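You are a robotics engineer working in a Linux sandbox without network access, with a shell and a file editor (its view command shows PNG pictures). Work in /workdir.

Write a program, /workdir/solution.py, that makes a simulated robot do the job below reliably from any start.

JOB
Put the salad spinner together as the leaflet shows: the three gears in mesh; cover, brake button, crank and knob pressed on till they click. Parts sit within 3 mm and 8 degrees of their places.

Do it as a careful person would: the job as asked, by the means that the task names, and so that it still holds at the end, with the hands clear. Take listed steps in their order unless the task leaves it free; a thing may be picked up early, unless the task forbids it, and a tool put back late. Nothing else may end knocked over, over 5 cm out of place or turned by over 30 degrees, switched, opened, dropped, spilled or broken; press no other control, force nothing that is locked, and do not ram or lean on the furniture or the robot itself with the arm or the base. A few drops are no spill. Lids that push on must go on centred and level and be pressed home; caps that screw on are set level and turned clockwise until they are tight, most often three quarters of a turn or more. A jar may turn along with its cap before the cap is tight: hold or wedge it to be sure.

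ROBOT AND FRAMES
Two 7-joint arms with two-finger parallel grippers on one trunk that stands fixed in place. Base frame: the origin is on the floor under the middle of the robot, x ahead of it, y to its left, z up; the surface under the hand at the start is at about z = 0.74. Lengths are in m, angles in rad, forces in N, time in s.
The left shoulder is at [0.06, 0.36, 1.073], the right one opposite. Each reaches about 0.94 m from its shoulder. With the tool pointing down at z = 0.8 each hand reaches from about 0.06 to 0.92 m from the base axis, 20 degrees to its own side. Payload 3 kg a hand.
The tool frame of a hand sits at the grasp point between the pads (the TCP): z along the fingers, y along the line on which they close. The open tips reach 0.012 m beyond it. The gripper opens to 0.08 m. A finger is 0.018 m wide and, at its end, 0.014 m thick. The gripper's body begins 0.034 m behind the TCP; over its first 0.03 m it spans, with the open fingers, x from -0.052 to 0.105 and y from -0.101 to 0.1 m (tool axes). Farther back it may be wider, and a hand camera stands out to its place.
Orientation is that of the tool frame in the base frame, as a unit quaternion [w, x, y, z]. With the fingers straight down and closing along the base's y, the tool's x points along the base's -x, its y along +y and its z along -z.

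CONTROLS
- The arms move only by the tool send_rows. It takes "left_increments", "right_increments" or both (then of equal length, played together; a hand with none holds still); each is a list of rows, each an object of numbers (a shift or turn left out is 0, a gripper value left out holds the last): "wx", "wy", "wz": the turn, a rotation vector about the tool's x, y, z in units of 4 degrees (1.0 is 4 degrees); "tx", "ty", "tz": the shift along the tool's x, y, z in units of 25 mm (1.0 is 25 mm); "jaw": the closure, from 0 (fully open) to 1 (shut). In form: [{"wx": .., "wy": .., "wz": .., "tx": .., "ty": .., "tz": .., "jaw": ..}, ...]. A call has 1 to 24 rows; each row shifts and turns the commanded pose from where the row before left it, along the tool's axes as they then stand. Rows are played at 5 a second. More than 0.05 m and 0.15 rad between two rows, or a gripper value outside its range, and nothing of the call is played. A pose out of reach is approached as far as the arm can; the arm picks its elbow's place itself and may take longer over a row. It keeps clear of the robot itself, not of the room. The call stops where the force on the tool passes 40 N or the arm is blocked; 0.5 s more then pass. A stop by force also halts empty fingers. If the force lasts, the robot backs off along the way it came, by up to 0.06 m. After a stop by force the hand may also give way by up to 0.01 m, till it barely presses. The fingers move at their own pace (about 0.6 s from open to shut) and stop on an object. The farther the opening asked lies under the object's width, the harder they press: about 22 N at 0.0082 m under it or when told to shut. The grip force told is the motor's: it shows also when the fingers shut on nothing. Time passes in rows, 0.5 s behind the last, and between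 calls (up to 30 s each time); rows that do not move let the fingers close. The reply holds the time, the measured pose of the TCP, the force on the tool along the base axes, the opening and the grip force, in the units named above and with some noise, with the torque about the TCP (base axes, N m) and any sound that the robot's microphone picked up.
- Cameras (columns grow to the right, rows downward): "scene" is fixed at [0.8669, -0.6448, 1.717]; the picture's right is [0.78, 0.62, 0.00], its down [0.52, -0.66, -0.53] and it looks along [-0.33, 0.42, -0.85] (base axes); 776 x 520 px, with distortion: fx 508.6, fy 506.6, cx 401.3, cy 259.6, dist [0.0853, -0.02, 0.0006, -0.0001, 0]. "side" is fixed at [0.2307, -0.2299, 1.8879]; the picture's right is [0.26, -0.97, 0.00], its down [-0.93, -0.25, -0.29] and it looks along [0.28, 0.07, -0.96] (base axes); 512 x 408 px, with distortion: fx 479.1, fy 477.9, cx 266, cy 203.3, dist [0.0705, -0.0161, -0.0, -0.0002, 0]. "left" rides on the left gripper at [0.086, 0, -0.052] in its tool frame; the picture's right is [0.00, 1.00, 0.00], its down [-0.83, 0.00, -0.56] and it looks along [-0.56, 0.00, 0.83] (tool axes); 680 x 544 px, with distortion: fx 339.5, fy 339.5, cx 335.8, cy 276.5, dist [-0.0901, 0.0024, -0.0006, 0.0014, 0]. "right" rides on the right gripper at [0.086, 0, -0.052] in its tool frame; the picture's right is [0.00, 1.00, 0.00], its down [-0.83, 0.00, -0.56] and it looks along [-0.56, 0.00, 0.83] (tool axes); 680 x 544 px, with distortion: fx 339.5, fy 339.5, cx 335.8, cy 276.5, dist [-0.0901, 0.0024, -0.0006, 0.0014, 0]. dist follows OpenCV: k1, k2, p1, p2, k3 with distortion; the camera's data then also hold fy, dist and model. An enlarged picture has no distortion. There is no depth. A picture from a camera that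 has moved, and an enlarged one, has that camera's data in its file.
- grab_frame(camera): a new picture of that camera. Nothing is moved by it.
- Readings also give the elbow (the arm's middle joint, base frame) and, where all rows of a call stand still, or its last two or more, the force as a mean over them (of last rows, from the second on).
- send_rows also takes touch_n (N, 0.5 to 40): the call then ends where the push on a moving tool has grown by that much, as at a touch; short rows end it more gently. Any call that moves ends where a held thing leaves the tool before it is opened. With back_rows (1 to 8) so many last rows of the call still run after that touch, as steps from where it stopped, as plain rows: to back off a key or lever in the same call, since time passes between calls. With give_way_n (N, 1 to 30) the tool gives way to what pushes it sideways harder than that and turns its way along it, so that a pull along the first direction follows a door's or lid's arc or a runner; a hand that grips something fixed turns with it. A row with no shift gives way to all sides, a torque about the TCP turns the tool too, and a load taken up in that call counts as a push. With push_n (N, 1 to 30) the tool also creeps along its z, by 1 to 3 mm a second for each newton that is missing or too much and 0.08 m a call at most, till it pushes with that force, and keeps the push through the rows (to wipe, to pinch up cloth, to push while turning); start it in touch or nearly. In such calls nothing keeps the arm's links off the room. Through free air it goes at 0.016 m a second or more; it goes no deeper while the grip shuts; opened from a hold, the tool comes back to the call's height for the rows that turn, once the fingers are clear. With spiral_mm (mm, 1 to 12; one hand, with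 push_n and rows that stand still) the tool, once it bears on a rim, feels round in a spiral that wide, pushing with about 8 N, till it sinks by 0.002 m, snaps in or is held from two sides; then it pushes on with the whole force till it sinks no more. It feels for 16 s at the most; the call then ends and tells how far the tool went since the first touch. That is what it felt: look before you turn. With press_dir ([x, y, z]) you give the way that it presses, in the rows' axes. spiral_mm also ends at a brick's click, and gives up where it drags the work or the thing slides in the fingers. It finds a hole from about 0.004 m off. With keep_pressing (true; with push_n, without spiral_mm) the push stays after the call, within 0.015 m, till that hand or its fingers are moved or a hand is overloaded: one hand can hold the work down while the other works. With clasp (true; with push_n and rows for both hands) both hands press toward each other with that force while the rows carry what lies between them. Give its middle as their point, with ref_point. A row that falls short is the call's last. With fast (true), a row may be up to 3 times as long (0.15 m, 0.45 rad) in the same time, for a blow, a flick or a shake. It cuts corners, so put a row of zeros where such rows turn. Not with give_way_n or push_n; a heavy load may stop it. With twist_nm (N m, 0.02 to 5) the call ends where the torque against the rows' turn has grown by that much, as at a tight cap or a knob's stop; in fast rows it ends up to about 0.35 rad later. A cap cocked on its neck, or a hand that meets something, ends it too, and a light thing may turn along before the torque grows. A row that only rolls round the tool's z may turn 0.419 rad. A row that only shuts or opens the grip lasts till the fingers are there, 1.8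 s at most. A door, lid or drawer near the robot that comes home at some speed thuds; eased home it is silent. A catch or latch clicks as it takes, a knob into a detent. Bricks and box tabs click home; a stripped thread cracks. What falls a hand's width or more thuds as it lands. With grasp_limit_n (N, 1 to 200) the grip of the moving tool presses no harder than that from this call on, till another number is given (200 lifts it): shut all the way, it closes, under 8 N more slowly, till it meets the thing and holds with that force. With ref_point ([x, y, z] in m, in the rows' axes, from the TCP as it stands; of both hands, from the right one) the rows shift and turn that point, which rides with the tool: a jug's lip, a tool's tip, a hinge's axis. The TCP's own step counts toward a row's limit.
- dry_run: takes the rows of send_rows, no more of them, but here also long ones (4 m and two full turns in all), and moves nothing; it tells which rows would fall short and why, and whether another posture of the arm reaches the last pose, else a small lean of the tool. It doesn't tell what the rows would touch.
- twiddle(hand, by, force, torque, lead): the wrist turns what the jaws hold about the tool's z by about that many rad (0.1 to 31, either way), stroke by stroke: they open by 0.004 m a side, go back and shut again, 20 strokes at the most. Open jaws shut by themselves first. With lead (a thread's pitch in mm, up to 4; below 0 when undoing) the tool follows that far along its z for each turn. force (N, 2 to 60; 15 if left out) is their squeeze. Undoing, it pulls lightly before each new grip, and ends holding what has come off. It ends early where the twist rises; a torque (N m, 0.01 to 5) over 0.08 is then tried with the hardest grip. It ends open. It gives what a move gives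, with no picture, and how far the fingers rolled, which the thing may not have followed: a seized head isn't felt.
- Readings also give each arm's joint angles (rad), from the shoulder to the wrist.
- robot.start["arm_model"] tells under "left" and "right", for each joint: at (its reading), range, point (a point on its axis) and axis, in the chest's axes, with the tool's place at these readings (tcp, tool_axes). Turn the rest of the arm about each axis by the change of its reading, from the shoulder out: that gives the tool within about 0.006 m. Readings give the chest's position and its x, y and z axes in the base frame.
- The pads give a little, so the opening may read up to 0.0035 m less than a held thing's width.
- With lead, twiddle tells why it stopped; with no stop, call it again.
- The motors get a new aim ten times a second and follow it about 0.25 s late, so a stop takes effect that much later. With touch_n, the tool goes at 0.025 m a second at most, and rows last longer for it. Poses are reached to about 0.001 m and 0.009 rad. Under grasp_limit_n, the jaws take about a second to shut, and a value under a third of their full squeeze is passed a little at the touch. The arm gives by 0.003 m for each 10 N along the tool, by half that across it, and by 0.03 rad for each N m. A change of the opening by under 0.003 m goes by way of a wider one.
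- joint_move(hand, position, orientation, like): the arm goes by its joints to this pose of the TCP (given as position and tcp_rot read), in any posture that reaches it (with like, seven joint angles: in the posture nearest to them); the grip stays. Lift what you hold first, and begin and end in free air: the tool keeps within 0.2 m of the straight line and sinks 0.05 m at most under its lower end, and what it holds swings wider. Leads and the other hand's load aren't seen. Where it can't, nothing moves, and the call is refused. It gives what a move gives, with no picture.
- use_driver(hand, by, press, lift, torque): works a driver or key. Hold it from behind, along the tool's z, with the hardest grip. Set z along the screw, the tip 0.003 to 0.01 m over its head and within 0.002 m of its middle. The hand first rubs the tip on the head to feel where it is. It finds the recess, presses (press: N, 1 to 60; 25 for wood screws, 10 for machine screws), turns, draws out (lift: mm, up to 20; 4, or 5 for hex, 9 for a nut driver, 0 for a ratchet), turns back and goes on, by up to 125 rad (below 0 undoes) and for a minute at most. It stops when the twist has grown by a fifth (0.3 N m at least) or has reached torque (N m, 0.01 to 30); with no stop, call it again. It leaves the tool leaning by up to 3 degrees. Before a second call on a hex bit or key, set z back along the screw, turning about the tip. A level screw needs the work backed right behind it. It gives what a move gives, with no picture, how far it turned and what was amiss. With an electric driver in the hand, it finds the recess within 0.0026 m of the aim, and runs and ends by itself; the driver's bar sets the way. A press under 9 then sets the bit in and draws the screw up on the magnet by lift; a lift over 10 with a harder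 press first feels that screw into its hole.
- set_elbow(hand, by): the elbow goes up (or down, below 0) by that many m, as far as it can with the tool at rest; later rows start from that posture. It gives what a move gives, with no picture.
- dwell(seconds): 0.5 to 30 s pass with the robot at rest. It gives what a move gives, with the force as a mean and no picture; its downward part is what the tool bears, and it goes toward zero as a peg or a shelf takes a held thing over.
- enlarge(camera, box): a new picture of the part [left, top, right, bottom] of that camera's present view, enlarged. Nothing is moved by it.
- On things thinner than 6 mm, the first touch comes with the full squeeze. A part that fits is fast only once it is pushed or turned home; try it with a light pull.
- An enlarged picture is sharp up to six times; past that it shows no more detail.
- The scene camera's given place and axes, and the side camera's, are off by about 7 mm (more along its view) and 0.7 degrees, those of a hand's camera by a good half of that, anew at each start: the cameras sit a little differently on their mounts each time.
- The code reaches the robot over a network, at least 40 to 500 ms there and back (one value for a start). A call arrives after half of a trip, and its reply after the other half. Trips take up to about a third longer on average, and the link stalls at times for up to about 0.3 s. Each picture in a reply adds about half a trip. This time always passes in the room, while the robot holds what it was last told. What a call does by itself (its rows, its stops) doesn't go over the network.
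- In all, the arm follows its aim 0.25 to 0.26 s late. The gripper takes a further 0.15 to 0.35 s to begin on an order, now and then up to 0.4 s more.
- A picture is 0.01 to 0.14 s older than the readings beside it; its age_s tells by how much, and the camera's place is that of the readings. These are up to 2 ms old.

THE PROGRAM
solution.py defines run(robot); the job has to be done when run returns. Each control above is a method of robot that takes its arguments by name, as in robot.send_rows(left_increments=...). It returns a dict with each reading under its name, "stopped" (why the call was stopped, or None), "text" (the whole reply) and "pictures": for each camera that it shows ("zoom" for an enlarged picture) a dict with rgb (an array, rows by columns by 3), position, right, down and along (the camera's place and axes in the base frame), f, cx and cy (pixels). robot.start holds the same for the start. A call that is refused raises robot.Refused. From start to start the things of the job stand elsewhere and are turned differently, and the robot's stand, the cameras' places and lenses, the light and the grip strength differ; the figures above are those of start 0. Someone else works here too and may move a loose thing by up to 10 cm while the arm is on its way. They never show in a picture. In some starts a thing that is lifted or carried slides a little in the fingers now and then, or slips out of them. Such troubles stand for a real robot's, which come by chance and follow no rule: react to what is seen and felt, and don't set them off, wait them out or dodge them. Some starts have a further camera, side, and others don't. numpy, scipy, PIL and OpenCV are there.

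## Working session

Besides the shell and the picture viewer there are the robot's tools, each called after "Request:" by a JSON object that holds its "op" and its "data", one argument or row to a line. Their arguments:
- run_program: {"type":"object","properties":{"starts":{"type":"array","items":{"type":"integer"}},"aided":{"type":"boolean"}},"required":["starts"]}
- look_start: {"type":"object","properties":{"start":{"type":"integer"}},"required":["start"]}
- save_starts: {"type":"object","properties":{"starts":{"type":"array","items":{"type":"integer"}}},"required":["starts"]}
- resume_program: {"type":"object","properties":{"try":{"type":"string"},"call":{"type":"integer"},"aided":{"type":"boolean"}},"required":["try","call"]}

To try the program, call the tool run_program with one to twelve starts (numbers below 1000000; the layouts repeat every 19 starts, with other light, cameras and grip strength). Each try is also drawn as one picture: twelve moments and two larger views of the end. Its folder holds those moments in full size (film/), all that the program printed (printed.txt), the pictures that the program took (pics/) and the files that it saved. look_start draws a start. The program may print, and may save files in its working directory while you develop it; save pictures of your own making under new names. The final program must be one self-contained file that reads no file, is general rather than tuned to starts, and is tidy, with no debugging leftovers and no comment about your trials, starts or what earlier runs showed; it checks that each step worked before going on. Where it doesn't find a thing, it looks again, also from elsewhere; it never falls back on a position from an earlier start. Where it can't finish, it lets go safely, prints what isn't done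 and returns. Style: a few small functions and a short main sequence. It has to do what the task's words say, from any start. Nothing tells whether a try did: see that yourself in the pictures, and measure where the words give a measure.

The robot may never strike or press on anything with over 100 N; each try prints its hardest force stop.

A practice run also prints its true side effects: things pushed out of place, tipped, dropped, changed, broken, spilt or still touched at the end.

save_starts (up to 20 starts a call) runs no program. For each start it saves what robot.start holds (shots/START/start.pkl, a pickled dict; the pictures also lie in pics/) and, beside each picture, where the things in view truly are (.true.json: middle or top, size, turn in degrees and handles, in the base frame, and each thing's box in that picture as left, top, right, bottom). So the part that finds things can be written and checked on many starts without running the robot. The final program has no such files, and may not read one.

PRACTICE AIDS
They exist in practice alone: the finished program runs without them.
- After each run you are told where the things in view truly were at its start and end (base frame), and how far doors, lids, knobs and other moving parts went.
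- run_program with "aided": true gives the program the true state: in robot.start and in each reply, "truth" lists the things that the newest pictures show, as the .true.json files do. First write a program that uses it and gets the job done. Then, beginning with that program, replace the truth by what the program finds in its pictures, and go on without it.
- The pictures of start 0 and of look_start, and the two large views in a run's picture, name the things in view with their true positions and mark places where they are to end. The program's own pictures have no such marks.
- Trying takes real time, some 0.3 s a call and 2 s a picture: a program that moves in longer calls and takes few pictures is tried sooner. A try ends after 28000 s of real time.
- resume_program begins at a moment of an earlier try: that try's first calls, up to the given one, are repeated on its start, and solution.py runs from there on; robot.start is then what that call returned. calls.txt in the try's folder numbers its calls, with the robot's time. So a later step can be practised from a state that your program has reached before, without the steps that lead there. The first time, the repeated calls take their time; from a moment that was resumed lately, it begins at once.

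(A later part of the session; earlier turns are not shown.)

```bash
cd /workdir && cat src/h_bench.py src/i_find.py
```

```text
# ---------------------------------------------------------------- what is known of the table, and moving over it

class Relief:
    """The height of the highest thing over each square millimetre of the table."""

    def __init__(self, boards, clouds):
        self.fine = np.full(np.rint(EXTENT / MM).astype(int), TABLE, np.float32)
        for corners in boards:
            cv2.fillConvexPoly(self.fine, np.int32((corners - CORNER)[:, ::-1] / MM), TABLE + BOARD)
        for cloud in clouds:
            np.maximum.at(self.fine, self.cells(cloud), cloud[:, 2].astype(np.float32))
        self.fine = cv2.morphologyEx(self.fine, cv2.MORPH_CLOSE, np.ones((5, 5)))
        self.wide = cv2.dilate(self.fine, np.ones((21, 21)))

    def cells(self, points):
        return tuple(np.clip(np.rint((points[:, :2] - CORNER) / MM).astype(int), 0, np.array(self.fine.shape) - 1).T)

    def room(self, T, cloud, wide=False):
        """How far the cloud, at the pose T, could sink before it met something; wide: with 1 cm to spare all round."""
        points = apply(T, cloud)
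        return (points[:, 2] - (self.wide if wide else self.fine)[self.cells(points)]).min()


class Bench:
    """The arms, and all that has been seen on the table."""

    def __init__(self, robot):
        self.arms = [Arm(robot, side) for side in ('left', 'right')]
        self.active = self.arms[0]
        self.views, self.boards, self.leaflet = [], [], None
        self.poses = {}  # of the parts whose places are known
        self.hints = {}  # where parts were last
        self.stack = [BOWL]
        self.clicked = set()
        self.mishaps = []  # the tool's poses in holds that came to nothing

    def clouds(self, without=None):
        """Points on all the known things."""
        clouds = [apply(T, part.shape.cloud) for part, T in self.poses.items() if part is not without]
        return clouds if self.leaflet is None else [*clouds, apply(self.leaflet, LEAFLET.cloud)]

    def relief(self, without=None):
        return Relief(self.boards, self.clouds(without))

    def note(self, part, T):
        self.poses[part], self.hints[part] = T, apply(T, part.shape.middle)

    def lose(self, part):
        """Forgets where the part was, and the survey that showed it there."""
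        self.poses.pop(part, None)
        self.hints.pop(part, None)
        self.views = []

    def mishaps_at(self, T):
        return sum(distance(M, T) < 0.01 and angle_of(inv(M) @ T) < 20 * DEG for M in self.mishaps)

    def park(self, arm):
        goal = pose((0.5, 0.72 * arm.sign, TABLE + 0.31)) @ DOWN
        if distance(arm.tool, goal) > 0.02:
            self.travel(arm, goal)
        if arm.wound:
            arm.unwind()

    def use(self, arm):
        """Gets this arm ready and the other out of its way."""
        for each in self.arms:
            if each is not arm or arm.wound:
                self.park(each)
        self.active = arm
        return arm

    def arms_for(self, *points):
        """The arms, first the one that reaches all these points best."""
        def stretch(arm):
            return [np.linalg.norm((point - arm.shoulder)[:2]) for point in points]
        return sorted(self.arms, key=lambda arm: (stretch(arm)[0] > 0.82, max(stretch(arm))))

    def travel(self, arm, goal, load=None):
        """Goes up, across and gently down to the goal. A load (points in the tool frame) is carried low."""
        relief, start = self.relief(), arm.tool
        cloud = hand_cloud(round(arm.opening, 2), 1.0)
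        relief.wide = np.maximum(relief.wide, TABLE + (0.08 if load is None else 0.035))
        if load is not None:
            cloud = np.concatenate([cloud, load[::5]])
        shares = np.r_[0, arm.shares(start, goal, 0.2)]
        steps = np.arange(0, len(shares) - 0.9, 0.25)
        way = arm.between(start, goal, np.interp(steps, range(len(shares)), shares))
        least = np.array([T[2, 3] - relief.room(T, cloud, wide=True) + (0.014 if load is None else 0.025) for T in way])
        heights = [(least - 0.025 * np.maximum(0, np.abs(steps - row) - 1)).max() for row in range(len(shares))]
        way = [rise(max(0, z - T[2, 3])) @ T for z, T in zip(heights, way[::4])]
        free = arm.send(arm.rows([*arm.between(start, way[0], arm.shares(start, way[0], 0.1)), *way[1:]]))
        if free and distance(way[-1], goal) > 3 * MM:
            arm.settle(way[-1], 2 * MM)
            free = arm.move(goal, 0.04, touch_n=5)
        if not free or distance(arm.tool, goal) > 0.02:
            if arm.stretched:
                arm.draw_back()
            raise Setback('the way was blocked')

    def look(self, arm, point, radius, target=None, shots=((65, 1), (48, 1))):
        """Enlarged pictures of the ball at this point from different sides, one for each (elevation, distance)."""
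        relief, views = self.relief(without=target), []
        if arm.opening < 0.075:
            arm.open(0.08)

        def cost(T):
            if arm.strain(T) == np.inf or relief.room(T, hand_cloud(0.08, 1.0), wide=True) < 0.02:
                return np.inf
            sight = unit((T @ MOUNT)[:3, 3] - point)
            hidden = relief.room(pose(point), np.outer(np.linspace(0.6 * radius, 0.2, 80), sight), wide=True) < 0
            alike = sum(max(0, 1 - angle_between(sight, view.T[:3, 3] - point) / (45 * DEG)) for view in views)
            return arm.strain(T) + 3 * hidden + 6 * alike + len(arm.shares(arm.tool, T, 0.2)) / 20

        for elevation, factor in shots:
            options, away = [], max(0.21, 2.3 * radius) * factor
            for heading, steeper, farther in itertools.product(range(-180, 180, 20), (-12, 0, 15), (1, 1.3, 1.7)):
                T = viewpoint(point, heading * DEG, (elevation + steeper) * DEG, away * farther)
                options.append((cost(T) + abs(steeper) / 10 + 3 * (farther - 1), T))
            goal = next((T for price, T in sorted(options, key=first)[:10] if price < np.inf and arm.reaches(T)), None)
            if goal is None:
                raise Setback('there is no place to look from')
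            self.travel(arm, goal)
            views.append(arm.picture(point, radius))
        return views
# ---------------------------------------------------------------- finding the parts

SURVEYS = (((0.38, 0.2, 0, 72), (0.66, 0.3, 0, 65), (0.44, 0.5, 0, 76)),  # the left camera's x, y, heading, elevation
           ((0.58, 0.14, -45, 80), (0.34, 0.32, -20, 85), (0.58, 0.56, 0, 85)))


def survey(bench, stations=SURVEYS[0]):
    """Wide pictures of the whole table from both hands."""
    bench.views = []
    for arm in map(bench.use, bench.arms):
        for x, y, heading, elevation in stations:
            goal = viewpoint((x, y * arm.sign, TABLE + 0.43), heading * arm.sign * DEG, elevation * DEG, 0)
            with contextlib.suppress(Setback):
                bench.travel(arm, goal)
            bench.views.append(arm.picture(apply(arm.tool @ MOUNT, (0, 0, 0.4)), 1))
        if arm.grey is None:
            arm.grey = np.median([table_chroma(view) for view in bench.views[-3:]], axis=0)


def chart(bench):
    bench.boards, bench.leaflet = board_outlines(bench.views), leaflet_pose(bench.views)


def surveyed_spots(bench, part):
    """Where the survey shows something like the part: on the table, on a board, or on or against the spinner."""
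    clutter = np.concatenate([np.zeros((0, 3)), *bench.clouds(without=part)])[::3]
    levels = [(level, 1, clutter) for level in (TABLE, TABLE + BOARD)]
    if len(bench.stack) > 1:
        i, j = (bench.hints[BOWL][:2] - CORNER) / CELL
        near = cv2.circle(np.zeros(np.rint(EXTENT / CELL).astype(int)), (int(j), int(i)), int(0.18 / CELL), 0.9, -1)
        tops = [bench.poses[top][2, 3] + height for top, height in ((LID, 0.012), (COVER, 0.027)) if top in bench.stack]
        for level in tops or (TABLE + 0.05, TABLE + 0.08):
            levels.append((level, near, clutter[clutter[:, 2] > level + 0.01]))
    return likely_spots(part, bench.views, levels)


def places_to_look(bench, part):
    if part in bench.hints:
        yield bench.hints[part]
    elif bench.views:
        yield from surveyed_spots(bench, part)
    for stations in SURVEYS:
        survey(bench, stations)
        yield from surveyed_spots(bench, part)


def find(bench, part):
    """Looks for the part from close by, where it was last and then wherever the surveys suggest; notes its pose."""
    best, most = None, SEEN
    for spot in places_to_look(bench, part):
        try:
            arm = bench.use(bench.arms_for(spot, bench.hints.get(BOWL, spot))[0])
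            T, found = search(part, bench.look(arm, spot, part.shape.radius + 0.018, part), spot)
        except Setback:
            continue
        taken = any(np.linalg.norm(apply(T, part.shape.middle) - bench.hints[other]) < 8 * MM
                    for other in bench.poses if other is not part and other.shape.radius < 0.04)
        if found > most and not taken:
            best, most = T, found
        if most > FAIR:
            break
    if best is None:
        raise Stuck(f'the {part.name} is nowhere to be seen')
    bench.note(part, best)
    return best


def calibrate(bench, arm):
    """Finds how the camera sits on the hand, from pictures of a large flat part at different tilts of the tool."""
    bench.use(arm)
    shots = (70, 1.6), (88, 1), (35, 1.1), (80, 1.1), (38, 1.1)
    targets = [(part, spot) for part in (DISC, LID) for spot in surveyed_spots(bench, part)[:1]]
    for part, spot in sorted(targets, key=lambda target: np.linalg.norm(target[1] - arm.shoulder)):
        views = bench.look(arm, spot, part.shape.radius + 0.02, part, shots)
        T, _ = search(part, views[:1], spot)
        for reach in (0.02, 0.005, 0, 0):
            T, found = refine(part.shape, T, views, reach, calibrate=True)
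        if found > SURE:
            bench.note(part, T)
            return
        arm.mount = MOUNT
    raise Stuck('the disc and the lid are not seen clearly')


def fit_among(bench, part, T, views, turned=False, **options):
    """Refines the part's pose where the other known parts may hide some of it. turned: it may have spun round."""
    own = [view.covers for view in views]
    for view in views:
        view.covers = view.covers + [(other.shape, P) for other, P in bench.poses.items() if other is not part]
    fit = polish(part.shape, T, views, **options)
    if turned:
        other = best_twin(part, T, views, **options)
        fit = other if other[1] > fit[1] + 0.04 else fit
    for view, covers in zip(views, own):
        view.covers = covers
    return fit


def carrier(bench):
    """The part that shows best where the spinner stands."""
    return LID if LID in bench.stack else bench.stack[-1]


def move_stack(bench, motion):
    for part in bench.stack:
        bench.note(part, motion @ bench.poses[part])


def follow(bench, views, parts=()):
    """Brings the spinner's pose up to date, and the turns of these parts of it; tells whether it was seen."""
    top = carrier(bench)
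    T, found = fit_among(bench, top, bench.poses[top], views, reach=8 * MM, doubt=(8, 8, 1, 1, 1, 10))
    if found < SEEN:
        return False
    move_stack(bench, T @ inv(bench.poses[top]))
    for part in parts:
        if part in bench.stack and part is not top:
            T, found = fit_among(bench, part, bench.poses[part], views, turned=True, doubt=(1, 1, 0.5, 3, 3, 15))
            if found > SEEN:
                bench.note(part, T)
    return True


def relocate(bench):
    """Finds the spinner anew. If its top part has been knocked off, that no longer counts as fitted."""
    top = carrier(bench)
    before = bench.poses[top]
    T = find(bench, top)
    if top in (BASKET, DISC) and (tilt_of(T) > 6 * DEG or abs(T[2, 3] - before[2, 3]) > 4 * MM):
        print(f'{top.name}: it has been knocked off')
        bench.stack.remove(top)
    else:
        bench.note(top, before)
        move_stack(bench, T @ inv(before))


def seat_of(bench, part, turn):
    """The part's place on the spinner, with this one of its possible turns (degrees)."""
    base = bench.poses[part.base]
    if part.mate:
        mate, ratio, period = part.mate
        turn += wrap(ratio * yaw_of(inv(base) @ bench.poses[mate]) / DEG, period)
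    return pose(apply(base, np.array(part.seat) * MM), (0, 0, yaw_of(base) + turn * DEG))


def in_place(bench, part):
    T = inv(bench.poses[part.base]) @ bench.poses[part]
    shift = T[:3, 3] / MM - part.seat
    play = 2.5 if LID in bench.stack else 4
    return part.base in bench.stack and np.hypot(*shift[:2]) < play and abs(shift[2]) < 2.5 and tilt_of(T) < 6 * DEG


def confirm(bench, part, views):
    """Tells whether the part is seen where it was left; forgets its pose if not."""
    T, found = fit_among(bench, part, bench.poses.pop(part), views, reach=5 * MM, doubt=(5, 5, 5, 8, 8, 15))
    if found > SEEN:
        bench.note(part, T)
    return found > SEEN


def last_look(bench, arm, part):
    """Forgets the pose of a part about to be taken, and sees that it is still there unless the spinner hides it."""
    T, point = bench.poses.pop(part), bench.hints[part]
    view = arm.picture(point, part.shape.radius + 0.006)
    view.covers += [(other.shape, bench.poses[other]) for other in bench.stack]
    if view.visible(point[None])[0]:
        seen, found = fit_among(bench, part, T, [view], reach=6 * MM, doubt=(3, 3, 1, 2, 2, 5))
        if found < SEEN:
            bench.lose(part)
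        if found < SEEN or distance(seen, T) > 2.5 * MM:
            raise Setback('it is no longer where it was seen')


def lies_over(bench, part, point):
    """Looks for a large part that has been lost; tells whether it has come to lie over this point of the spinner."""
    if part in bench.poses or LID in bench.stack:
        return False
    bench.hints.setdefault(part, point)
    return np.linalg.norm((find(bench, part)[:3, 3] - point)[:2]) < 0.12


def inspect(bench, part):
    """Looks at the spinner, and at the part if it was left on it."""
    point = apply(seat_of(bench, part, 0), part.shape.middle)
    left_there = part in bench.poses and np.linalg.norm(bench.hints[part] - point) < 0.04
    arm = bench.active if left_there else bench.use(bench.arms_for(point)[0])
    views = bench.look(arm, point, 0.07 if LID in bench.stack else 0.105, part)
    if left_there and LID not in bench.stack and confirm(bench, part, views):
        return  # it hides the rest
    if not follow(bench, views, (part.base,)):
        if lies_over(bench, part, point):
            return
        relocate(bench)
    if left_there and part in bench.poses:
        confirm(bench, part, views)
```

```bash
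cd /workdir && cat src/e_arm.py src/a_geometry.py
```

```text
# ---------------------------------------------------------------- the arms

DOWN = pitch(np.pi)
MOUNT = pose((0.086, 0, -0.052), (0, -34.21 * DEG, 0)) @ spin(90 * DEG)  # the camera in the tool frame
PAD = 3.5 * MM  # the pads' middle lies so far beyond the TCP
ROW, STILL = ('tx', 'ty', 'tz', 'wx', 'wy', 'wz'), ({},) * 8


def fingers(opening, spare):
    """Both fingers as solids in the tool frame, drawn wider by spare (mm)."""
    g = opening / 2 / MM
    outlines = [SQUARE * (half + spare, (thick + spare) / 2) + (0, g + (thick + spare) / 2)
                for half, thick in ((10.5, 29), (10.5, 28), (9, 15))]
    return [loft(outlines, (-36, -19, 12), turn=turn) for turn in (0, np.pi)]


@functools.lru_cache
def hand_cloud(opening, spare=0.0):
    """Points on the hand in the tool frame; it is drawn wider by spare (mm), and by thrice that behind the fingers."""
    def solid(*sections):
        outlines = [SQUARE * (np.array([(x1 - x0) / 2, y]) + 3 * spare) + ((x0 + x1) / 2, 0)
                    for x0, x1, y, _ in sections]
        return loft(outlines, [z + 2 * spare for *_, z in sections])

    body = solid((-38, 38, 102, -150), (-25, 25, 102, -105), (-20, 20, 101, -35))
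    box = solid((-52, 0, 19, -86), (-52, 0, 19, -45))
    camera = solid((20, 100, 16, -92), (68, 110, 16, -66), (91, 102, 16, -50))
    wrist = lathe([(-280, 48 + 3 * spare), (-108, 48 + 3 * spare)], sides=16)
    return np.concatenate([surface(finger, 2.5 * MM) for finger in fingers(opening, spare)]
                          + [surface(piece, 7 * MM) for piece in (body, box, camera, wrist)])


def eased(rows):
    """Shares of a move's way, one for each row; the move would take so many rows at full speed."""
    for count in itertools.count(1):
        steps = np.minimum(1, (np.minimum(np.arange(count), np.arange(count)[::-1]) + 1) / 3)
        if steps.sum() >= rows:
            return np.cumsum(steps) / steps.sum()


def viewpoint(point, heading, elevation, away):
    """The tool's pose from which its camera looks at the point."""
    T = pose(point, (0, 0, heading)) @ pitch(elevation - 55.79 * DEG) @ DOWN
    return T @ pose(-apply(MOUNT, (0, 0, away)))


class Arm:
    """One arm: its latest readings, its reach and its moves."""

    def __init__(self, robot, side):
        self.robot, self.side = robot, side
        self.sign = 1 if side == 'left' else -1
        self.shoulder = np.array(robot.start['chest position']) + robot.start['arm_model'][side]['point'][0]
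        self.mount, self.grey, self.sounds = MOUNT, None, ''
        self.lens = robot.start['pictures'][side]
        self.read(robot.start)

    def read(self, reply):
        w, x, y, z = reply[self.side + '_tcp_rot']
        self.tool = pose(reply[self.side + '_position'], Rotation.from_quat([x, y, z, w]).as_rotvec())
        self.opening = reply[self.side + '_opening']
        angles = reply[self.side + '_joint angles']
        self.wound, self.stretched = abs(angles[2]) > 75 * DEG, angles[3] < 25 * DEG
        self.force = np.array(reply.get(self.side + '_mean force', reply[self.side + '_wrist_force']))
        self.sounds += reply.get('heard') or ''

    def easy_heading(self, T):
        x, y, _ = T[:3, 3] - self.shoulder
        return np.arctan2(y, x) - self.sign * 45 * DEG

    def heading(self, T):
        """The tool's turn about the vertical, counted within the range that the wrist allows."""
        return self.easy_heading(T) + wrap(yaw_of(T @ DOWN) - self.easy_heading(T))

    def strain(self, T):
        """A cost that is near 0 for an easy pose and infinite for one out of reach."""
        z = T[:3, 2]
        flange = T[:3, 3] - 0.207 * z - self.shoulder
        wrist = flange - 0.088 * unit(flange - z * (flange @ z))
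        stretch, twist = np.linalg.norm(wrist), abs(self.heading(T) - self.easy_heading(T))
        if not 0.235 < stretch < 0.705 or twist > 150 * DEG:
            return np.inf
        forearm = np.arcsin(wrist[2] / stretch) - np.arccos((stretch ** 2 + 0.0476) / (0.7856 * stretch)) - 12 * DEG
        bend = forearm + np.arctan2(z[:2] @ -unit(wrist[:2]), -z[2]) + 90 * DEG
        if bend < -22 * DEG:
            return np.inf
        nearest_limit = max(0, (stretch - 0.62) / 0.06, (0.32 - stretch) / 0.06, -bend / (12 * DEG))
        return nearest_limit ** 2 + (twist / (110 * DEG)) ** 4

    def between(self, A, B, shares):
        """Poses on the straight way from A to B, which turns through the wrist's range."""
        ends = np.array([[*T[:3, 3], self.heading(T), *turn_of(spin(-self.heading(T)) @ T @ DOWN)] for T in (A, B)])
        steps = ends[0] + np.outer(shares, ends[1] - ends[0])
        return [pose(s[:3], (0, 0, s[3])) @ pose(turn=s[4:]) @ DOWN for s in steps]

    def rows(self, poses):
        steps = [inv(A) @ B for A, B in zip([self.tool, *poses], poses)]
        return [dict(zip(ROW, np.r_[S[:3, 3] / 0.025, turn_of(S) / (4 * DEG)].tolist())) for S in steps]

    def call(self, control, **arguments):
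        try:
            return getattr(self.robot, control)(**arguments)
        except self.robot.Refused as refusal:
            raise Setback(f'{control} was refused: {refusal}') from refusal

    def reaches(self, *goals):
        poses = [T for A, B in zip([self.tool, *goals], goals) for T in self.between(A, B, np.arange(1, 7) / 6)]
        return 'fall short' not in self.call('dry_run', **{self.side + '_increments': self.rows(poses)})['text']

    def send(self, rows, **options):
        """Plays the rows; tells whether they ran to their end."""
        for start in range(0, len(rows), 24):
            reply = self.call('send_rows', **{self.side + '_increments': rows[start:start + 24]}, **options)
            self.read(reply)
            if 'left the tool' in str(reply['stopped']):
                raise Setback('it slipped out of the fingers')
            if reply['stopped']:
                return False
        return True

    def shares(self, A, B, speed):
        turn = abs(self.heading(B) - self.heading(A)) + angle_between(A[:3, 2], B[:3, 2])
        return eased(5 * max(distance(A, B) / speed, turn / min(0.7, 8 * speed)))

    def move(self, goal, speed=0.2, **options):
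        return self.send(self.rows(self.between(self.tool, goal, self.shares(self.tool, goal, speed))), **options)

    def settle(self, goal, within=0.4 * MM):
        """Small corrections till the measured pose is at the goal."""
        for _ in range(4):
            if distance(self.tool, goal) < within and angle_of(inv(goal) @ self.tool) < 0.4 * DEG:
                break
            self.move(goal, speed=0.01)

    def unwind(self):
        """Returns to the usual posture, elbow up, with the tool where it is."""
        x, y, z, w = Rotation.from_matrix(self.tool[:3, :3]).as_quat().tolist()
        with contextlib.suppress(Setback):
            self.read(self.call('joint_move', hand=self.side, position=self.tool[:3, 3].tolist(),
                                orientation=[w, x, y, z], like=[-0.5, 0.2, -0.2, 2.0, 0.0, 1.0, -0.7]))

    def draw_back(self):
        """Brings the hand a little nearer to the shoulder, on the level."""
        self.move(pose(0.06 * unit((self.shoulder - self.tool[:3, 3]) * (1, 1, 0))) @ self.tool, 0.025, touch_n=5)

    def push(self, force, rows=STILL):
        """Presses straight down with this force while the rows play."""
        self.send(list(rows), push_n=force, press_dir=[float(x) for x in -self.tool[2, :3]])

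    def open(self, width):
        self.send([{'jaw': float(np.clip(1 - width / 0.08, 0, 1))}])

    def picture(self, point, radius):
        """An enlarged picture of the ball with this middle and radius."""
        x, y, depth = apply(inv(self.tool @ self.mount), point)
        f, (height, width) = self.lens['f'], self.lens['rgb'].shape[:2]
        half = np.clip(f * radius * np.hypot(np.hypot(x, y), depth) / depth ** 2, height / 12, height / 2 - 1)
        half = half * np.array([width / height, 1])
        middle = self.lens['cx'] + f * x / depth, self.lens['cy'] + f * y / depth
        middle = np.clip(middle, half, (width, height) - half)
        reply = self.call('enlarge', camera=self.side, box=[int(v) for v in (*middle - half, *middle + half)])
        return View(reply['pictures']['zoom'], self)
"""Assembles the salad spinner in the leaflet's order.

Every part is described by a small solid model. The hand cameras find a part by fitting the model's
edges to enlarged pictures: on the table, again in the fingers, and once more in its place.
Poses are 4 x 4 matrices in the base frame; a part's origin is the middle of its foot, z up.
"""
import contextlib
import functools
import itertools
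from dataclasses import dataclass
from operator import itemgetter

import cv2
import numpy as np
from scipy.spatial.transform import Rotation

MM = 0.001
DEG = np.pi / 180
UP = np.array([0.0, 0.0, 1.0])
TABLE, BOARD = 0.74, 0.012  # height of the table, thickness of the boards on it
first, second = itemgetter(0), itemgetter(1)


class Setback(Exception):
    """A step did not go as planned; it can be tried again."""


class Stuck(Exception):
    """The job cannot go on."""


# ---------------------------------------------------------------- poses

def pose(shift=(0, 0, 0), turn=(0, 0, 0)):
    """The pose with this shift and this rotation vector."""
    T = np.eye(4)
    T[:3, :3] = cv2.Rodrigues(np.array(turn, float))[0]
    T[:3, 3] = shift
    return T


def spin(angle):
    return pose(turn=(0, 0, angle))


def pitch(angle):
    return pose(turn=(0, angle, 0))


def rise(height):
    return pose((0, 0, height))


def inv(T):
    out = np.eye(4)
    out[:3, :3] = T[:3, :3].T
    out[:3, 3] = -T[:3, :3].T @ T[:3, 3]
    return out


def apply(T, points):
    return np.asarray(points, float) @ T[:3, :3].T + T[:3, 3]


def unit(v):
    return v / np.maximum(np.linalg.norm(v, axis=-1, keepdims=True), 1e-12)


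def turn_of(T):
    return Rotation.from_matrix(T[:3, :3]).as_rotvec()


def angle_of(T):
    return np.linalg.norm(turn_of(T))


def yaw_of(T):
    return np.arctan2(T[1, 0] - T[0, 1], T[0, 0] + T[1, 1])


def angle_between(a, b):
    return np.arccos(np.clip(unit(a) @ unit(b), -1, 1))


def tilt_of(T):
    return angle_between(T[:3, 2], UP)


def distance(A, B):
    return np.linalg.norm(A[:3, 3] - B[:3, 3])


def wrap(angle, period=2 * np.pi):
    return (angle + period / 2) % period - period / 2
```

```bash
cd /workdir && cat src/d_parts.py; cat exp8.py; cat devwrap.py
```

```text
# ---------------------------------------------------------------- the parts (measures in mm)

SQUARE = np.array([(-1, -1), (1, -1), (1, 1), (-1, 1)])
IDLER_AT, LARGE_AT, SOCKET_AT = (15.8, 19.08), (46, 0), (-54, 0)


def toothed(count, phase):
    """A gear's body and its teeth, which are bevelled on both faces."""
    radius = 1.1 * count
    root, tip = radius - 3.05, radius + 1.87
    full = [(root, -1.6), (radius, -1.33), (tip, -0.42), (tip, 0.42), (radius, 1.33), (root, 1.6)]
    ridge = [(min(x, tip - 0.9), np.sign(y) * 0.15) for x, y in full]
    teeth = [loft([ridge, full, full, ridge], (0, 1.55, 7.45, 9), turn=phase * DEG + 2 * np.pi * k / count)
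             for k in range(count)]
    return [lathe([(0, radius - 2.75), (9, radius - 2.75)]), *teeth]


def circle(height, radius, at=(0, 0), sides=96):
    return lathe([(height, radius)], at, sides)


def lid_shape():
    solids = [lathe([(0, 70), (6.1, 70)]), lathe([(6.1, 87), (9.4, 87)], sides=96), lathe([(9.4, 11), (19.9, 11)]),
              lathe([(9.4, 9), (17.75, 9)], SOCKET_AT)]
    for at in (IDLER_AT, LARGE_AT):
        solids += [lathe([(9.4, 8), (19.9, 8)], at, 32), lathe([(19.9, 3.43), (28.2, 3.43), (31, 1.9)], at, 20)]
    for x, y in SQUARE:
        clip = [SQUARE * 3.66, SQUARE * 3.66, SQUARE * 2.5 - (1.2 * x, 1.2 * y)]
        solids.append(loft(clip, (9.4, 12.9, 16.4), (28 + 45.8 * x, 34.77 * y)))
    return Shape(solids, [circle(19.9, 6.75, sides=24), circle(17.75, 6.2, SOCKET_AT, 24)], step=2)


def spins(degrees):
    return [spin(a * DEG) for a in degrees]


def grip(height, width, angles=None, x=0, roll=0):
    """A way to hold a part: the pads' middle, its width there, and the tool's turns (None: any) about its axis."""
    return pose((x * MM, 0, height * MM), (roll * DEG, 0, 0)), width * MM, angles


def turned_over(height, about=0):
    """The pose of a part this high after half a turn round a level axis that points this way (degrees)."""
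    return pose((0, 0, height * MM), np.pi * spin(about * DEG)[:3, 0])


@dataclass(eq=False)
class Part:
    name: str
    shape: Shape
    marks: list  # its look from afar: patches (hue, radius, height) and rings (None, radius, height)
    turns: range = (0,)  # turns to try in a search
    twins: list = (np.eye(4),)  # poses in which it looks nearly the same
    most_tilt: float = 180  # the largest tilt to try in a search
    grips: list = ()
    base: object = None  # the part that it sits on,
    seat: tuple = (0, 0, 0)  # where on it,
    fits: range = range(0, 360, 30)  # and with which turns
    mate: tuple = None  # the part that sets its turn: (part, ratio of their turns, step at which that repeats)
    sink: float = 12  # how far it slides on
    clicks: tuple = None  # where to press it, if it clicks on


BOWL = Part(
    'bowl',
    Shape([lathe([(4.5, 16), (7.7, 16)]), lathe([(7.7, 4.8), (13, 4.8), (17.8, 2.1)], sides=20)],
          [circle(87.75, 84.95), circle(87.75, 81.9), circle(0.6, 53.5), circle(0.6, 60.3)], step=2.5),
    marks=[(None, 84, 88), (None, 57, 1), (None, 16, 7)], most_tilt=10)
BASKET = Part(
    'basket',
    Shape([lathe([(0, 16.1), (2.5, 16.1)]), lathe([(9, 10.9), (57.5, 10.9)]),
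           lathe([(57.5, 7.9), (64.2, 7.9), (67.8, 5.8)], sides=6)],
          [circle(64, 74.05), circle(64, 71.62), circle(13.5, 65.9),
           *(circle(2.75, r, sides=32) for r in (25.7, 28.1, 37.6, 40, 50.6, 53))], step=2.5),
    marks=[(None, 73, 64), (None, 50, 5)], twins=spins(range(0, 60, 6)),
    grips=[grip(54, 21.8)], base=BOWL, seat=(0, 0, 8.3))
DISC = Part(
    'disc',
    Shape([lathe([(7.9, 68.9), (10.75, 68.9)], sides=96), lathe([(0, 14.65), (13.4, 14.65)]),
           lathe([(13.4, 6.3), (34.3, 6.3), (35, 5.3)], sides=24),
           lathe([(35, 3.5), (42.5, 3.5), (45.7, 2.2)], sides=4)], step=1.5, hue='green'),
    marks=[('green', 69, 10)], twins=spins(range(0, 90, 6)),
    grips=[grip(25, 12.6)], base=BASKET, seat=(0, 0, 57.7), fits=range(0, 360, 60))
LID = Part(
    'lid', lid_shape(),
    marks=[(None, 87, 9), (None, 10, 18)], twins=spins(range(0, 360, 4)),
    grips=[grip(19, 22, range(5, 360, 15))], base=DISC, seat=(0, 0, 15.5), fits=range(0, 360, 90), sink=31)
SMALL = Part(
    'small gear',
    Shape(toothed(10, 14.37), [circle(0, 5.2, sides=4), circle(9, 3.96, sides=4)] * 2, step=0.8, hue='red'),
    marks=[('red', 12, 7)], turns=range(0, 36, 9), most_tilt=90,
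    twins=[T @ S for T in (np.eye(4), turned_over(9, 14.37)) for S in spins(range(0, 180, 36))],
    grips=[grip(z, 25, np.arange(14.37, 360, 36)) for z in (9.5, -0.5)],
    base=LID, seat=(0, 0, 20), fits=(0, 180), mate=(DISC, 1, 90))
IDLER = Part(
    'idler gear',
    Shape(toothed(12, 5.37), [circle(0, 5.1, sides=24), circle(9, 3.8, sides=24)] * 2, step=0.8, hue='blue'),
    marks=[('blue', 14, 7)], turns=range(0, 30, 10), most_tilt=90, twins=(np.eye(4), turned_over(9, 5.37)),
    grips=[grip(z, 29.5, np.arange(5.37, 360, 15)) for z in (9.5, -0.5)],
    base=LID, seat=(*IDLER_AT, 20), mate=(SMALL, -10 / 12, 30))
LARGE = Part(
    'large gear',
    Shape([*toothed(20, 8.13), lathe([(9, 6.43), (28.7, 6.43), (29.1, 5.7)], sides=24),
           lathe([(29.1, 3.93), (37.7, 3.93), (40.1, 2.4)], sides=4)], hue='yellow'),
    marks=[('yellow', 23, 10)], turns=range(0, 18, 6), twins=spins(range(0, 90, 18)),
    grips=[grip(20, 12.9), grip(4.5, 47.2)],
    base=LID, seat=(*LARGE_AT, 20), fits=range(0, 360, 90), mate=(IDLER, -12 / 20, 18))
COVER = Part(
    'cover',
    Shape([lathe([(27.05, 12.05), (37, 12.05), (38.1, 11.2)], (-12.1, 0))], [circle(27.05, 7.3, (18, 0), 24)],
          clear=[block(-52.45, 52.45, -41.42, 41.42, 0, 27.05)], step=2, hue='green'),
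    marks=[('green', 12, 35)], turns=range(0, 360, 15), twins=spins((0, 180)),
    grips=[grip(36.5, 24, x=-12.1)], base=LID, seat=(28, 0, 9.4), fits=(0,), sink=27, clicks=(0, 28, 27))
BUTTON = Part(
    'brake button',
    Shape([lathe([(0, 4.05), (1.5, 4.8), (8.36, 4.8)], sides=24), lathe([(8.36, 10.85), (20, 10.85), (22.1, 8.8)])],
          step=0.8, hue='red'),
    marks=[('red', 12, 16)], twins=(np.eye(4), turned_over(30.46)),
    grips=[grip(17.5, 21.7), grip(11, 22, (0, 180), roll=90)],
    base=LID, seat=(*SOCKET_AT, 9.5), sink=9, clicks=(0, 0, 22))
CRANK = Part(
    'crank',
    Shape([lathe([(0, 11), (12.8, 11)]), block(0, 36, -7.5, 7.5, 0, 7.4), lathe([(0, 9), (8.26, 9)], (36, 0), 32),
           lathe([(8.26, 3.9), (23.8, 3.9), (25.85, 2.1)], (36, 0), 20)],
          [circle(z, 4.34, sides=4) for z in (0, 12.8)], hue='green'),
    marks=[('green', 18, 8)], turns=range(0, 360, 15), twins=spins(range(0, 360, 3)),
    grips=[grip(9.5, 22, (-15, 0, 15, 165, 180, 195)), grip(19, 7.8, x=36), grip(6.4, 12.8, (0, 180), roll=90)],
    base=LARGE, seat=(0, 0, 29.1), fits=range(0, 360, 90), clicks=(0, 0, 13))
KNOB = Part(
    'knob',
    Shape([lathe([(0, 10), (3.7, 12), (24.9, 12), (27.7, 9.4)])],
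          [circle(0, 4.2, sides=24), circle(19.3, 12, sides=40)], step=0.8),
    marks=[(None, 13, 18)], twins=(np.eye(4), turned_over(27.7)),
    grips=[grip(16, 24), grip(13.85, 27.7, (0, 180), roll=90)],
    base=CRANK, seat=(36, 0, 8.26), sink=18, clicks=(0, 0, 28))

STEPS = BASKET, DISC, LID, SMALL, IDLER, LARGE, COVER, BUTTON, CRANK, KNOB
LEAFLET = Shape([loft([SQUARE * (96, 210) + (96, 0), SQUARE * (2, 210) + (155, 0)], (0, 265))], step=3)


# ---- experiment: parts are tucked in against the bowl before their turn
_rng=[None]; _fit=fit; _tucked=set()
def _tuck(b,p):
    rng=_rng[0]; T=b.poses[p]; c0=apply(T,p.shape.middle)
    fl=Relief(b.boards,[apply(P,q.shape.cloud) for q,P in b.poses.items() if q not in b.stack and q is not p]); full=b.relief()
    for it in range(14):
        X=spin(rng.uniform(0,6.3))@pose(-c0)@T; c=apply(X,p.shape.cloud); h=c[:,2]-c[:,2].min(); side=rng.uniform(70,290); u=spin(side*DEG)[:3,0]; r=.06
        while (np.linalg.norm((c+r*u)[:,:2],axis=1)<.0613+np.minimum(h*.55,.012+h*.15)).any(): r+=.001
        r+=rng.uniform(0,.015); P=pose((*(b.hints[BOWL]+r*u)[:2],TABLE-c[:,2].min()))@X
        if fl.wide[fl.cells(apply(P,p.shape.cloud))].max()>TABLE+.001: continue
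        b.note(p,P)
        for arm in b.arms:
            for cost,hold in sorted(pinches(b,arm,p),key=first)[:8]:
                G=T@hold.tool
                if cost<np.inf and arm.strain(G)<3 and squeeze(full,G,.08)<np.inf:
                    b.use(arm)
                    if not arm.reaches(G,rise(.06)@G,rise(.06)@P@hold.tool,P@hold.tool): continue
                    b.note(p,T); _say('TUCK',p.name,arm.side,'side %.0f d %.0f'%(side,r*1000))
                    try:
                        held=pick(b,arm,p,hold); G=rise(.001)@P@hold.tool
                        b.travel(arm,hold.backed(G,.05),apply(held,p.shape.cloud)); arm.move(G,.015,touch_n=3)
                    finally:
                        arm.open(.08); arm.move(hold.backed(arm.tool,.05),.03); b.lose(p)
                    return
        b.note(p,T)
def fit(b,p):
    if _rng[0] is None: _rng[0]=np.random.default_rng(int(abs(_D['robot'].start['pictures']['scene']['position'][0]*1e6)))
    if p in (SMALL,IDLER,LARGE,BUTTON,CRANK,KNOB) and p not in _tucked and p in b.poses and _rng[0].random()<.6:
        _tucked.add(p); _D['stage'].append('tuck')
        try: _tuck(b,p)
        except Setback as e: _say('tuck failed',e)
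        _D['stage'].pop()
    return _fit(b,p)
# ---- dev only: tracing
import time,traceback,pickle
np.set_printoptions(precision=1,suppress=True,linewidth=200)
_NAMES={'lid':'spinner lid','disc':'drive disc','bowl':'spinner bowl','basket':'spinner basket','cover':'gear cover','knob':'spinner knob','crank':'spinner crank'}
_D=dict(robot=None,clock=0,truth={},f=None,stage=[],t0=time.time())
def _S(T): return f'{T[:3,3]*1000} yaw {yaw_of(T)/DEG:.1f} tilt {tilt_of(T)/DEG:.1f}'
def _say(*a):
    print(f"{_D['clock']:5.0f} #{len(_D['robot'].log)-1:<4d}",*a,file=_D['f'],flush=True)
def _err(part,T):
    t=_D['truth'].get(_NAMES.get(part.name,part.name))
    return '' if t is None else f"| err {(apply(T,part.shape.middle)-t['centre'])*1000} true tilt {t['tilt']:.0f} yaw {t['yaw']:.0f}"
class _Logged:
    def __init__(s,robot):
        s._r=robot; s.start=robot.start; s.Refused=robot.Refused; s.log=[('start',{},s._strip(robot.start),None)]
    def _strip(s,r):
        q={k:v for k,v in r.items() if k!='pictures'}
        q['pictures']={c:{k:v for k,v in p.items() if k!='rgb'} for c,p in r.get('pictures',{}).items()}
        for t in r.get('truth',[]): _D['truth'][t['name']]=t
        _D['clock']=r.get('clock',_D['clock'])
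        return q
    def __getattr__(s,n):
        f=getattr(s._r,n)
        def g(**k):
            r=f(**k); s.log.append((n,k,s._strip(r),_D['stage'][-1] if _D['stage'] else None))
            if n=='dry_run' and 'fall short' in r['text']: _say('   dry:',r['text'][:150].replace('\n',' '))
            if r.get('heard'): _say('   HEARD',r['heard'])
            if r.get('stopped') and not _D['stage'][-1].startswith('press'): _say('   stopped in',_D['stage'][-1],':',r['stopped'][:110])
            if n=='send_rows' and _D['stage'][-1].startswith('press'):
                sd='left' if 'left_increments' in k else 'right'
                _say('   push',k.get('push_n','touch'),'off',(np.array(r[sd+'_position'])-_D['goal'][:3,3])*1000,'F',r.get(sd+'_mean force',r[sd+'_wrist_force']),'open',r[sd+'_opening'],(r['stopped'] or '')[:50])
            return r
        return g
def _wrap(name,after=None,before=None,stage=True):
    f=globals()[name]
    def g(*a,**k):
        part=next((x for x in a if isinstance(x,Part)),None)
        if stage: _D['stage'].append(name+(' '+part.name if part else ''))
        if before: before(*a,**k)
        t=time.process_time()
        try: r=f(*a,**k)
        except (Setback,Stuck) as e:
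            if name in('transfer','find','inspect','calibrate'): _say('!!',name,part and part.name,e)
            raise
        finally:
            if stage: _D['stage'].pop()
        _D['dt']=time.process_time()-t
        if after: after(r,*a,**k)
        return r
    globals()[name]=g
_FITS=[]
def _keep(kind,part,T,views,r,k): _FITS.append((kind,part.name,T,[(v.call,v.arm.side,v.arm.mount) for v in views],r,k,{p.name:P for p,P in _D['bench'].poses.items()}))
_vi=View.__init__
def _vinit(s,*a): _vi(s,*a); s.call=len(_D['robot'].log)-1
View.__init__=_vinit
_wrap('survey',lambda r,b,*a:_say('survey done'),lambda b,*a:_D.update(bench=b))
_wrap('chart',lambda r,b:_say('chart',len(b.boards),b.leaflet is not None and _S(b.leaflet)))
_wrap('calibrate',lambda r,b,a:_say('calib',a.side,(inv(MOUNT)@a.mount)[:3,3]*1000,turn_of(inv(MOUNT)@a.mount)/DEG,[(p.name,_err(p,T)) for p,T in b.poses.items()][-1]))
_wrap('search',lambda r,p,v,s:(_keep('search',p,s,v,r,{}),_say('search',p.name,v[0].arm.side[0],_S(r[0]),'q %.2f %.0fs'%(r[1],_D['dt']),_err(p,r[0]))),stage=False)
_wrap('find')
_wrap('fit_among',lambda r,b,p,T,v,**k:(_keep('among',p,T,v,r,k),_say('  fit',p.name,len(v),'moved',(r[0][:3,3]-T[:3,3])*1000,'yaw %.1f tilt %.1f q %.2f'%(yaw_of(r[0]@inv(T))/DEG,tilt_of(r[0])/DEG,r[1]),_err(p,r[0]))),stage=False)
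_wrap('choose',lambda r,arm,T,h,*a:_say('choose',arm.side,len(h),r and 'tool tilt %.0f lean %.0f head %.0f -> %s head %.0f turn %s'%(tilt_of(T@r[0].tool@DOWN)/DEG,tilt_of(r[0].tool@DOWN)/DEG,arm.heading(T@r[0].tool)/DEG,_S(r[1]),arm.heading(r[1]@r[0].tool)/DEG,r[2]),r and r[0].tool[:3,3]*1000,'%.0fs'%_D['dt'],'ROUGH' if r and r[0].rough else ''))
_wrap('pick',lambda r,b,arm,p,h:_say('picked',p.name,'opening %.1f'%(arm.opening*1000),'off',(r@h.tool)[:3,3]*1000))
_pol=polish
def polish(shape,T,views,*a,**k):
    r=_pol(shape,T,views,*a,**k); _D['q']=r[1]; return r
_wrap('in_hand',lambda r,arm,p,h:_say('  in hand moved',(r[:3,3]-h[:3,3])*1000,turn_of(r@inv(h))/DEG,'q %.2f'%_D['q'],_err(p,arm.tool@r)))
_wrap('press',lambda r,*a,**k:_say('  press',r),lambda arm,p,g,**k:(_D.update(goal=g),_say('  pre off',(arm.tool[:3,3]-g[:3,3])*1000,turn_of(arm.tool@inv(g))/DEG)))
_wrap('press_on',None,lambda b,p:_say('!! press_on',p.name))
_wrap('in_place',lambda r,b,p:r and _say('in place',p.name,r,(b.poses[p][:3,3]-seat_of(b,p,0)[:3,3])*1000,'rel yaw %.1f'%(yaw_of(inv(seat_of(b,p,0))@b.poses[p])/DEG)),stage=False)
for _n in('inspect','transfer','insert','set_down','free_hand','let_go'): _wrap(_n)
_wrap('fit',None,lambda b,p:_say('=====',p.name))
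def _verdict(r):
    t={t['name']:t for t in r.dwell(seconds=1).get('truth',[])}
    if not t: return
    t={**_D['truth'],**t}; out=[]
    def P(p):
        x=t[_NAMES.get(p.name,p.name)]; return pose(x['centre'],(0,0,x['yaw']*DEG))@pose(-p.shape.middle),x['tilt']
    for p in STEPS:
        base=BOWL if p is LID else p.base; seat=(0,0,82) if p is LID else p.seat
        out.append('%s %.1f/%d'%(p.name[:3],np.linalg.norm((inv(P(base)[0])@P(p)[0])[:3,3]*1000-seat),P(p)[1]))
    y=lambda n:t[n]['yaw']
    _say('VERDICT',' '.join(out),'hex %d sq %d'%(wrap(y('drive disc')-y('spinner basket'),60),wrap(y('small gear')-y('drive disc'),90)),'sounds',[a.sounds for a in _D['bench'].arms])
_run=run
def run(robot):
    _D['f']=open('trace.txt','w'); _D['robot']=r=_Logged(robot); _D['stage'].append('main')
    try:
        _run(r); _verdict(r)
        if '_extra' in globals() and KNOB in _D['bench'].stack: _extra(r)
    except Exception: traceback.print_exc(); traceback.print_exc(file=_D['f'])
    finally:
        _say('END real %.0f'%(time.time()-_D['t0'])); pickle.dump(r.log,open('log.pkl','wb')); pickle.dump(_FITS,open('fits.pkl','wb'))
```

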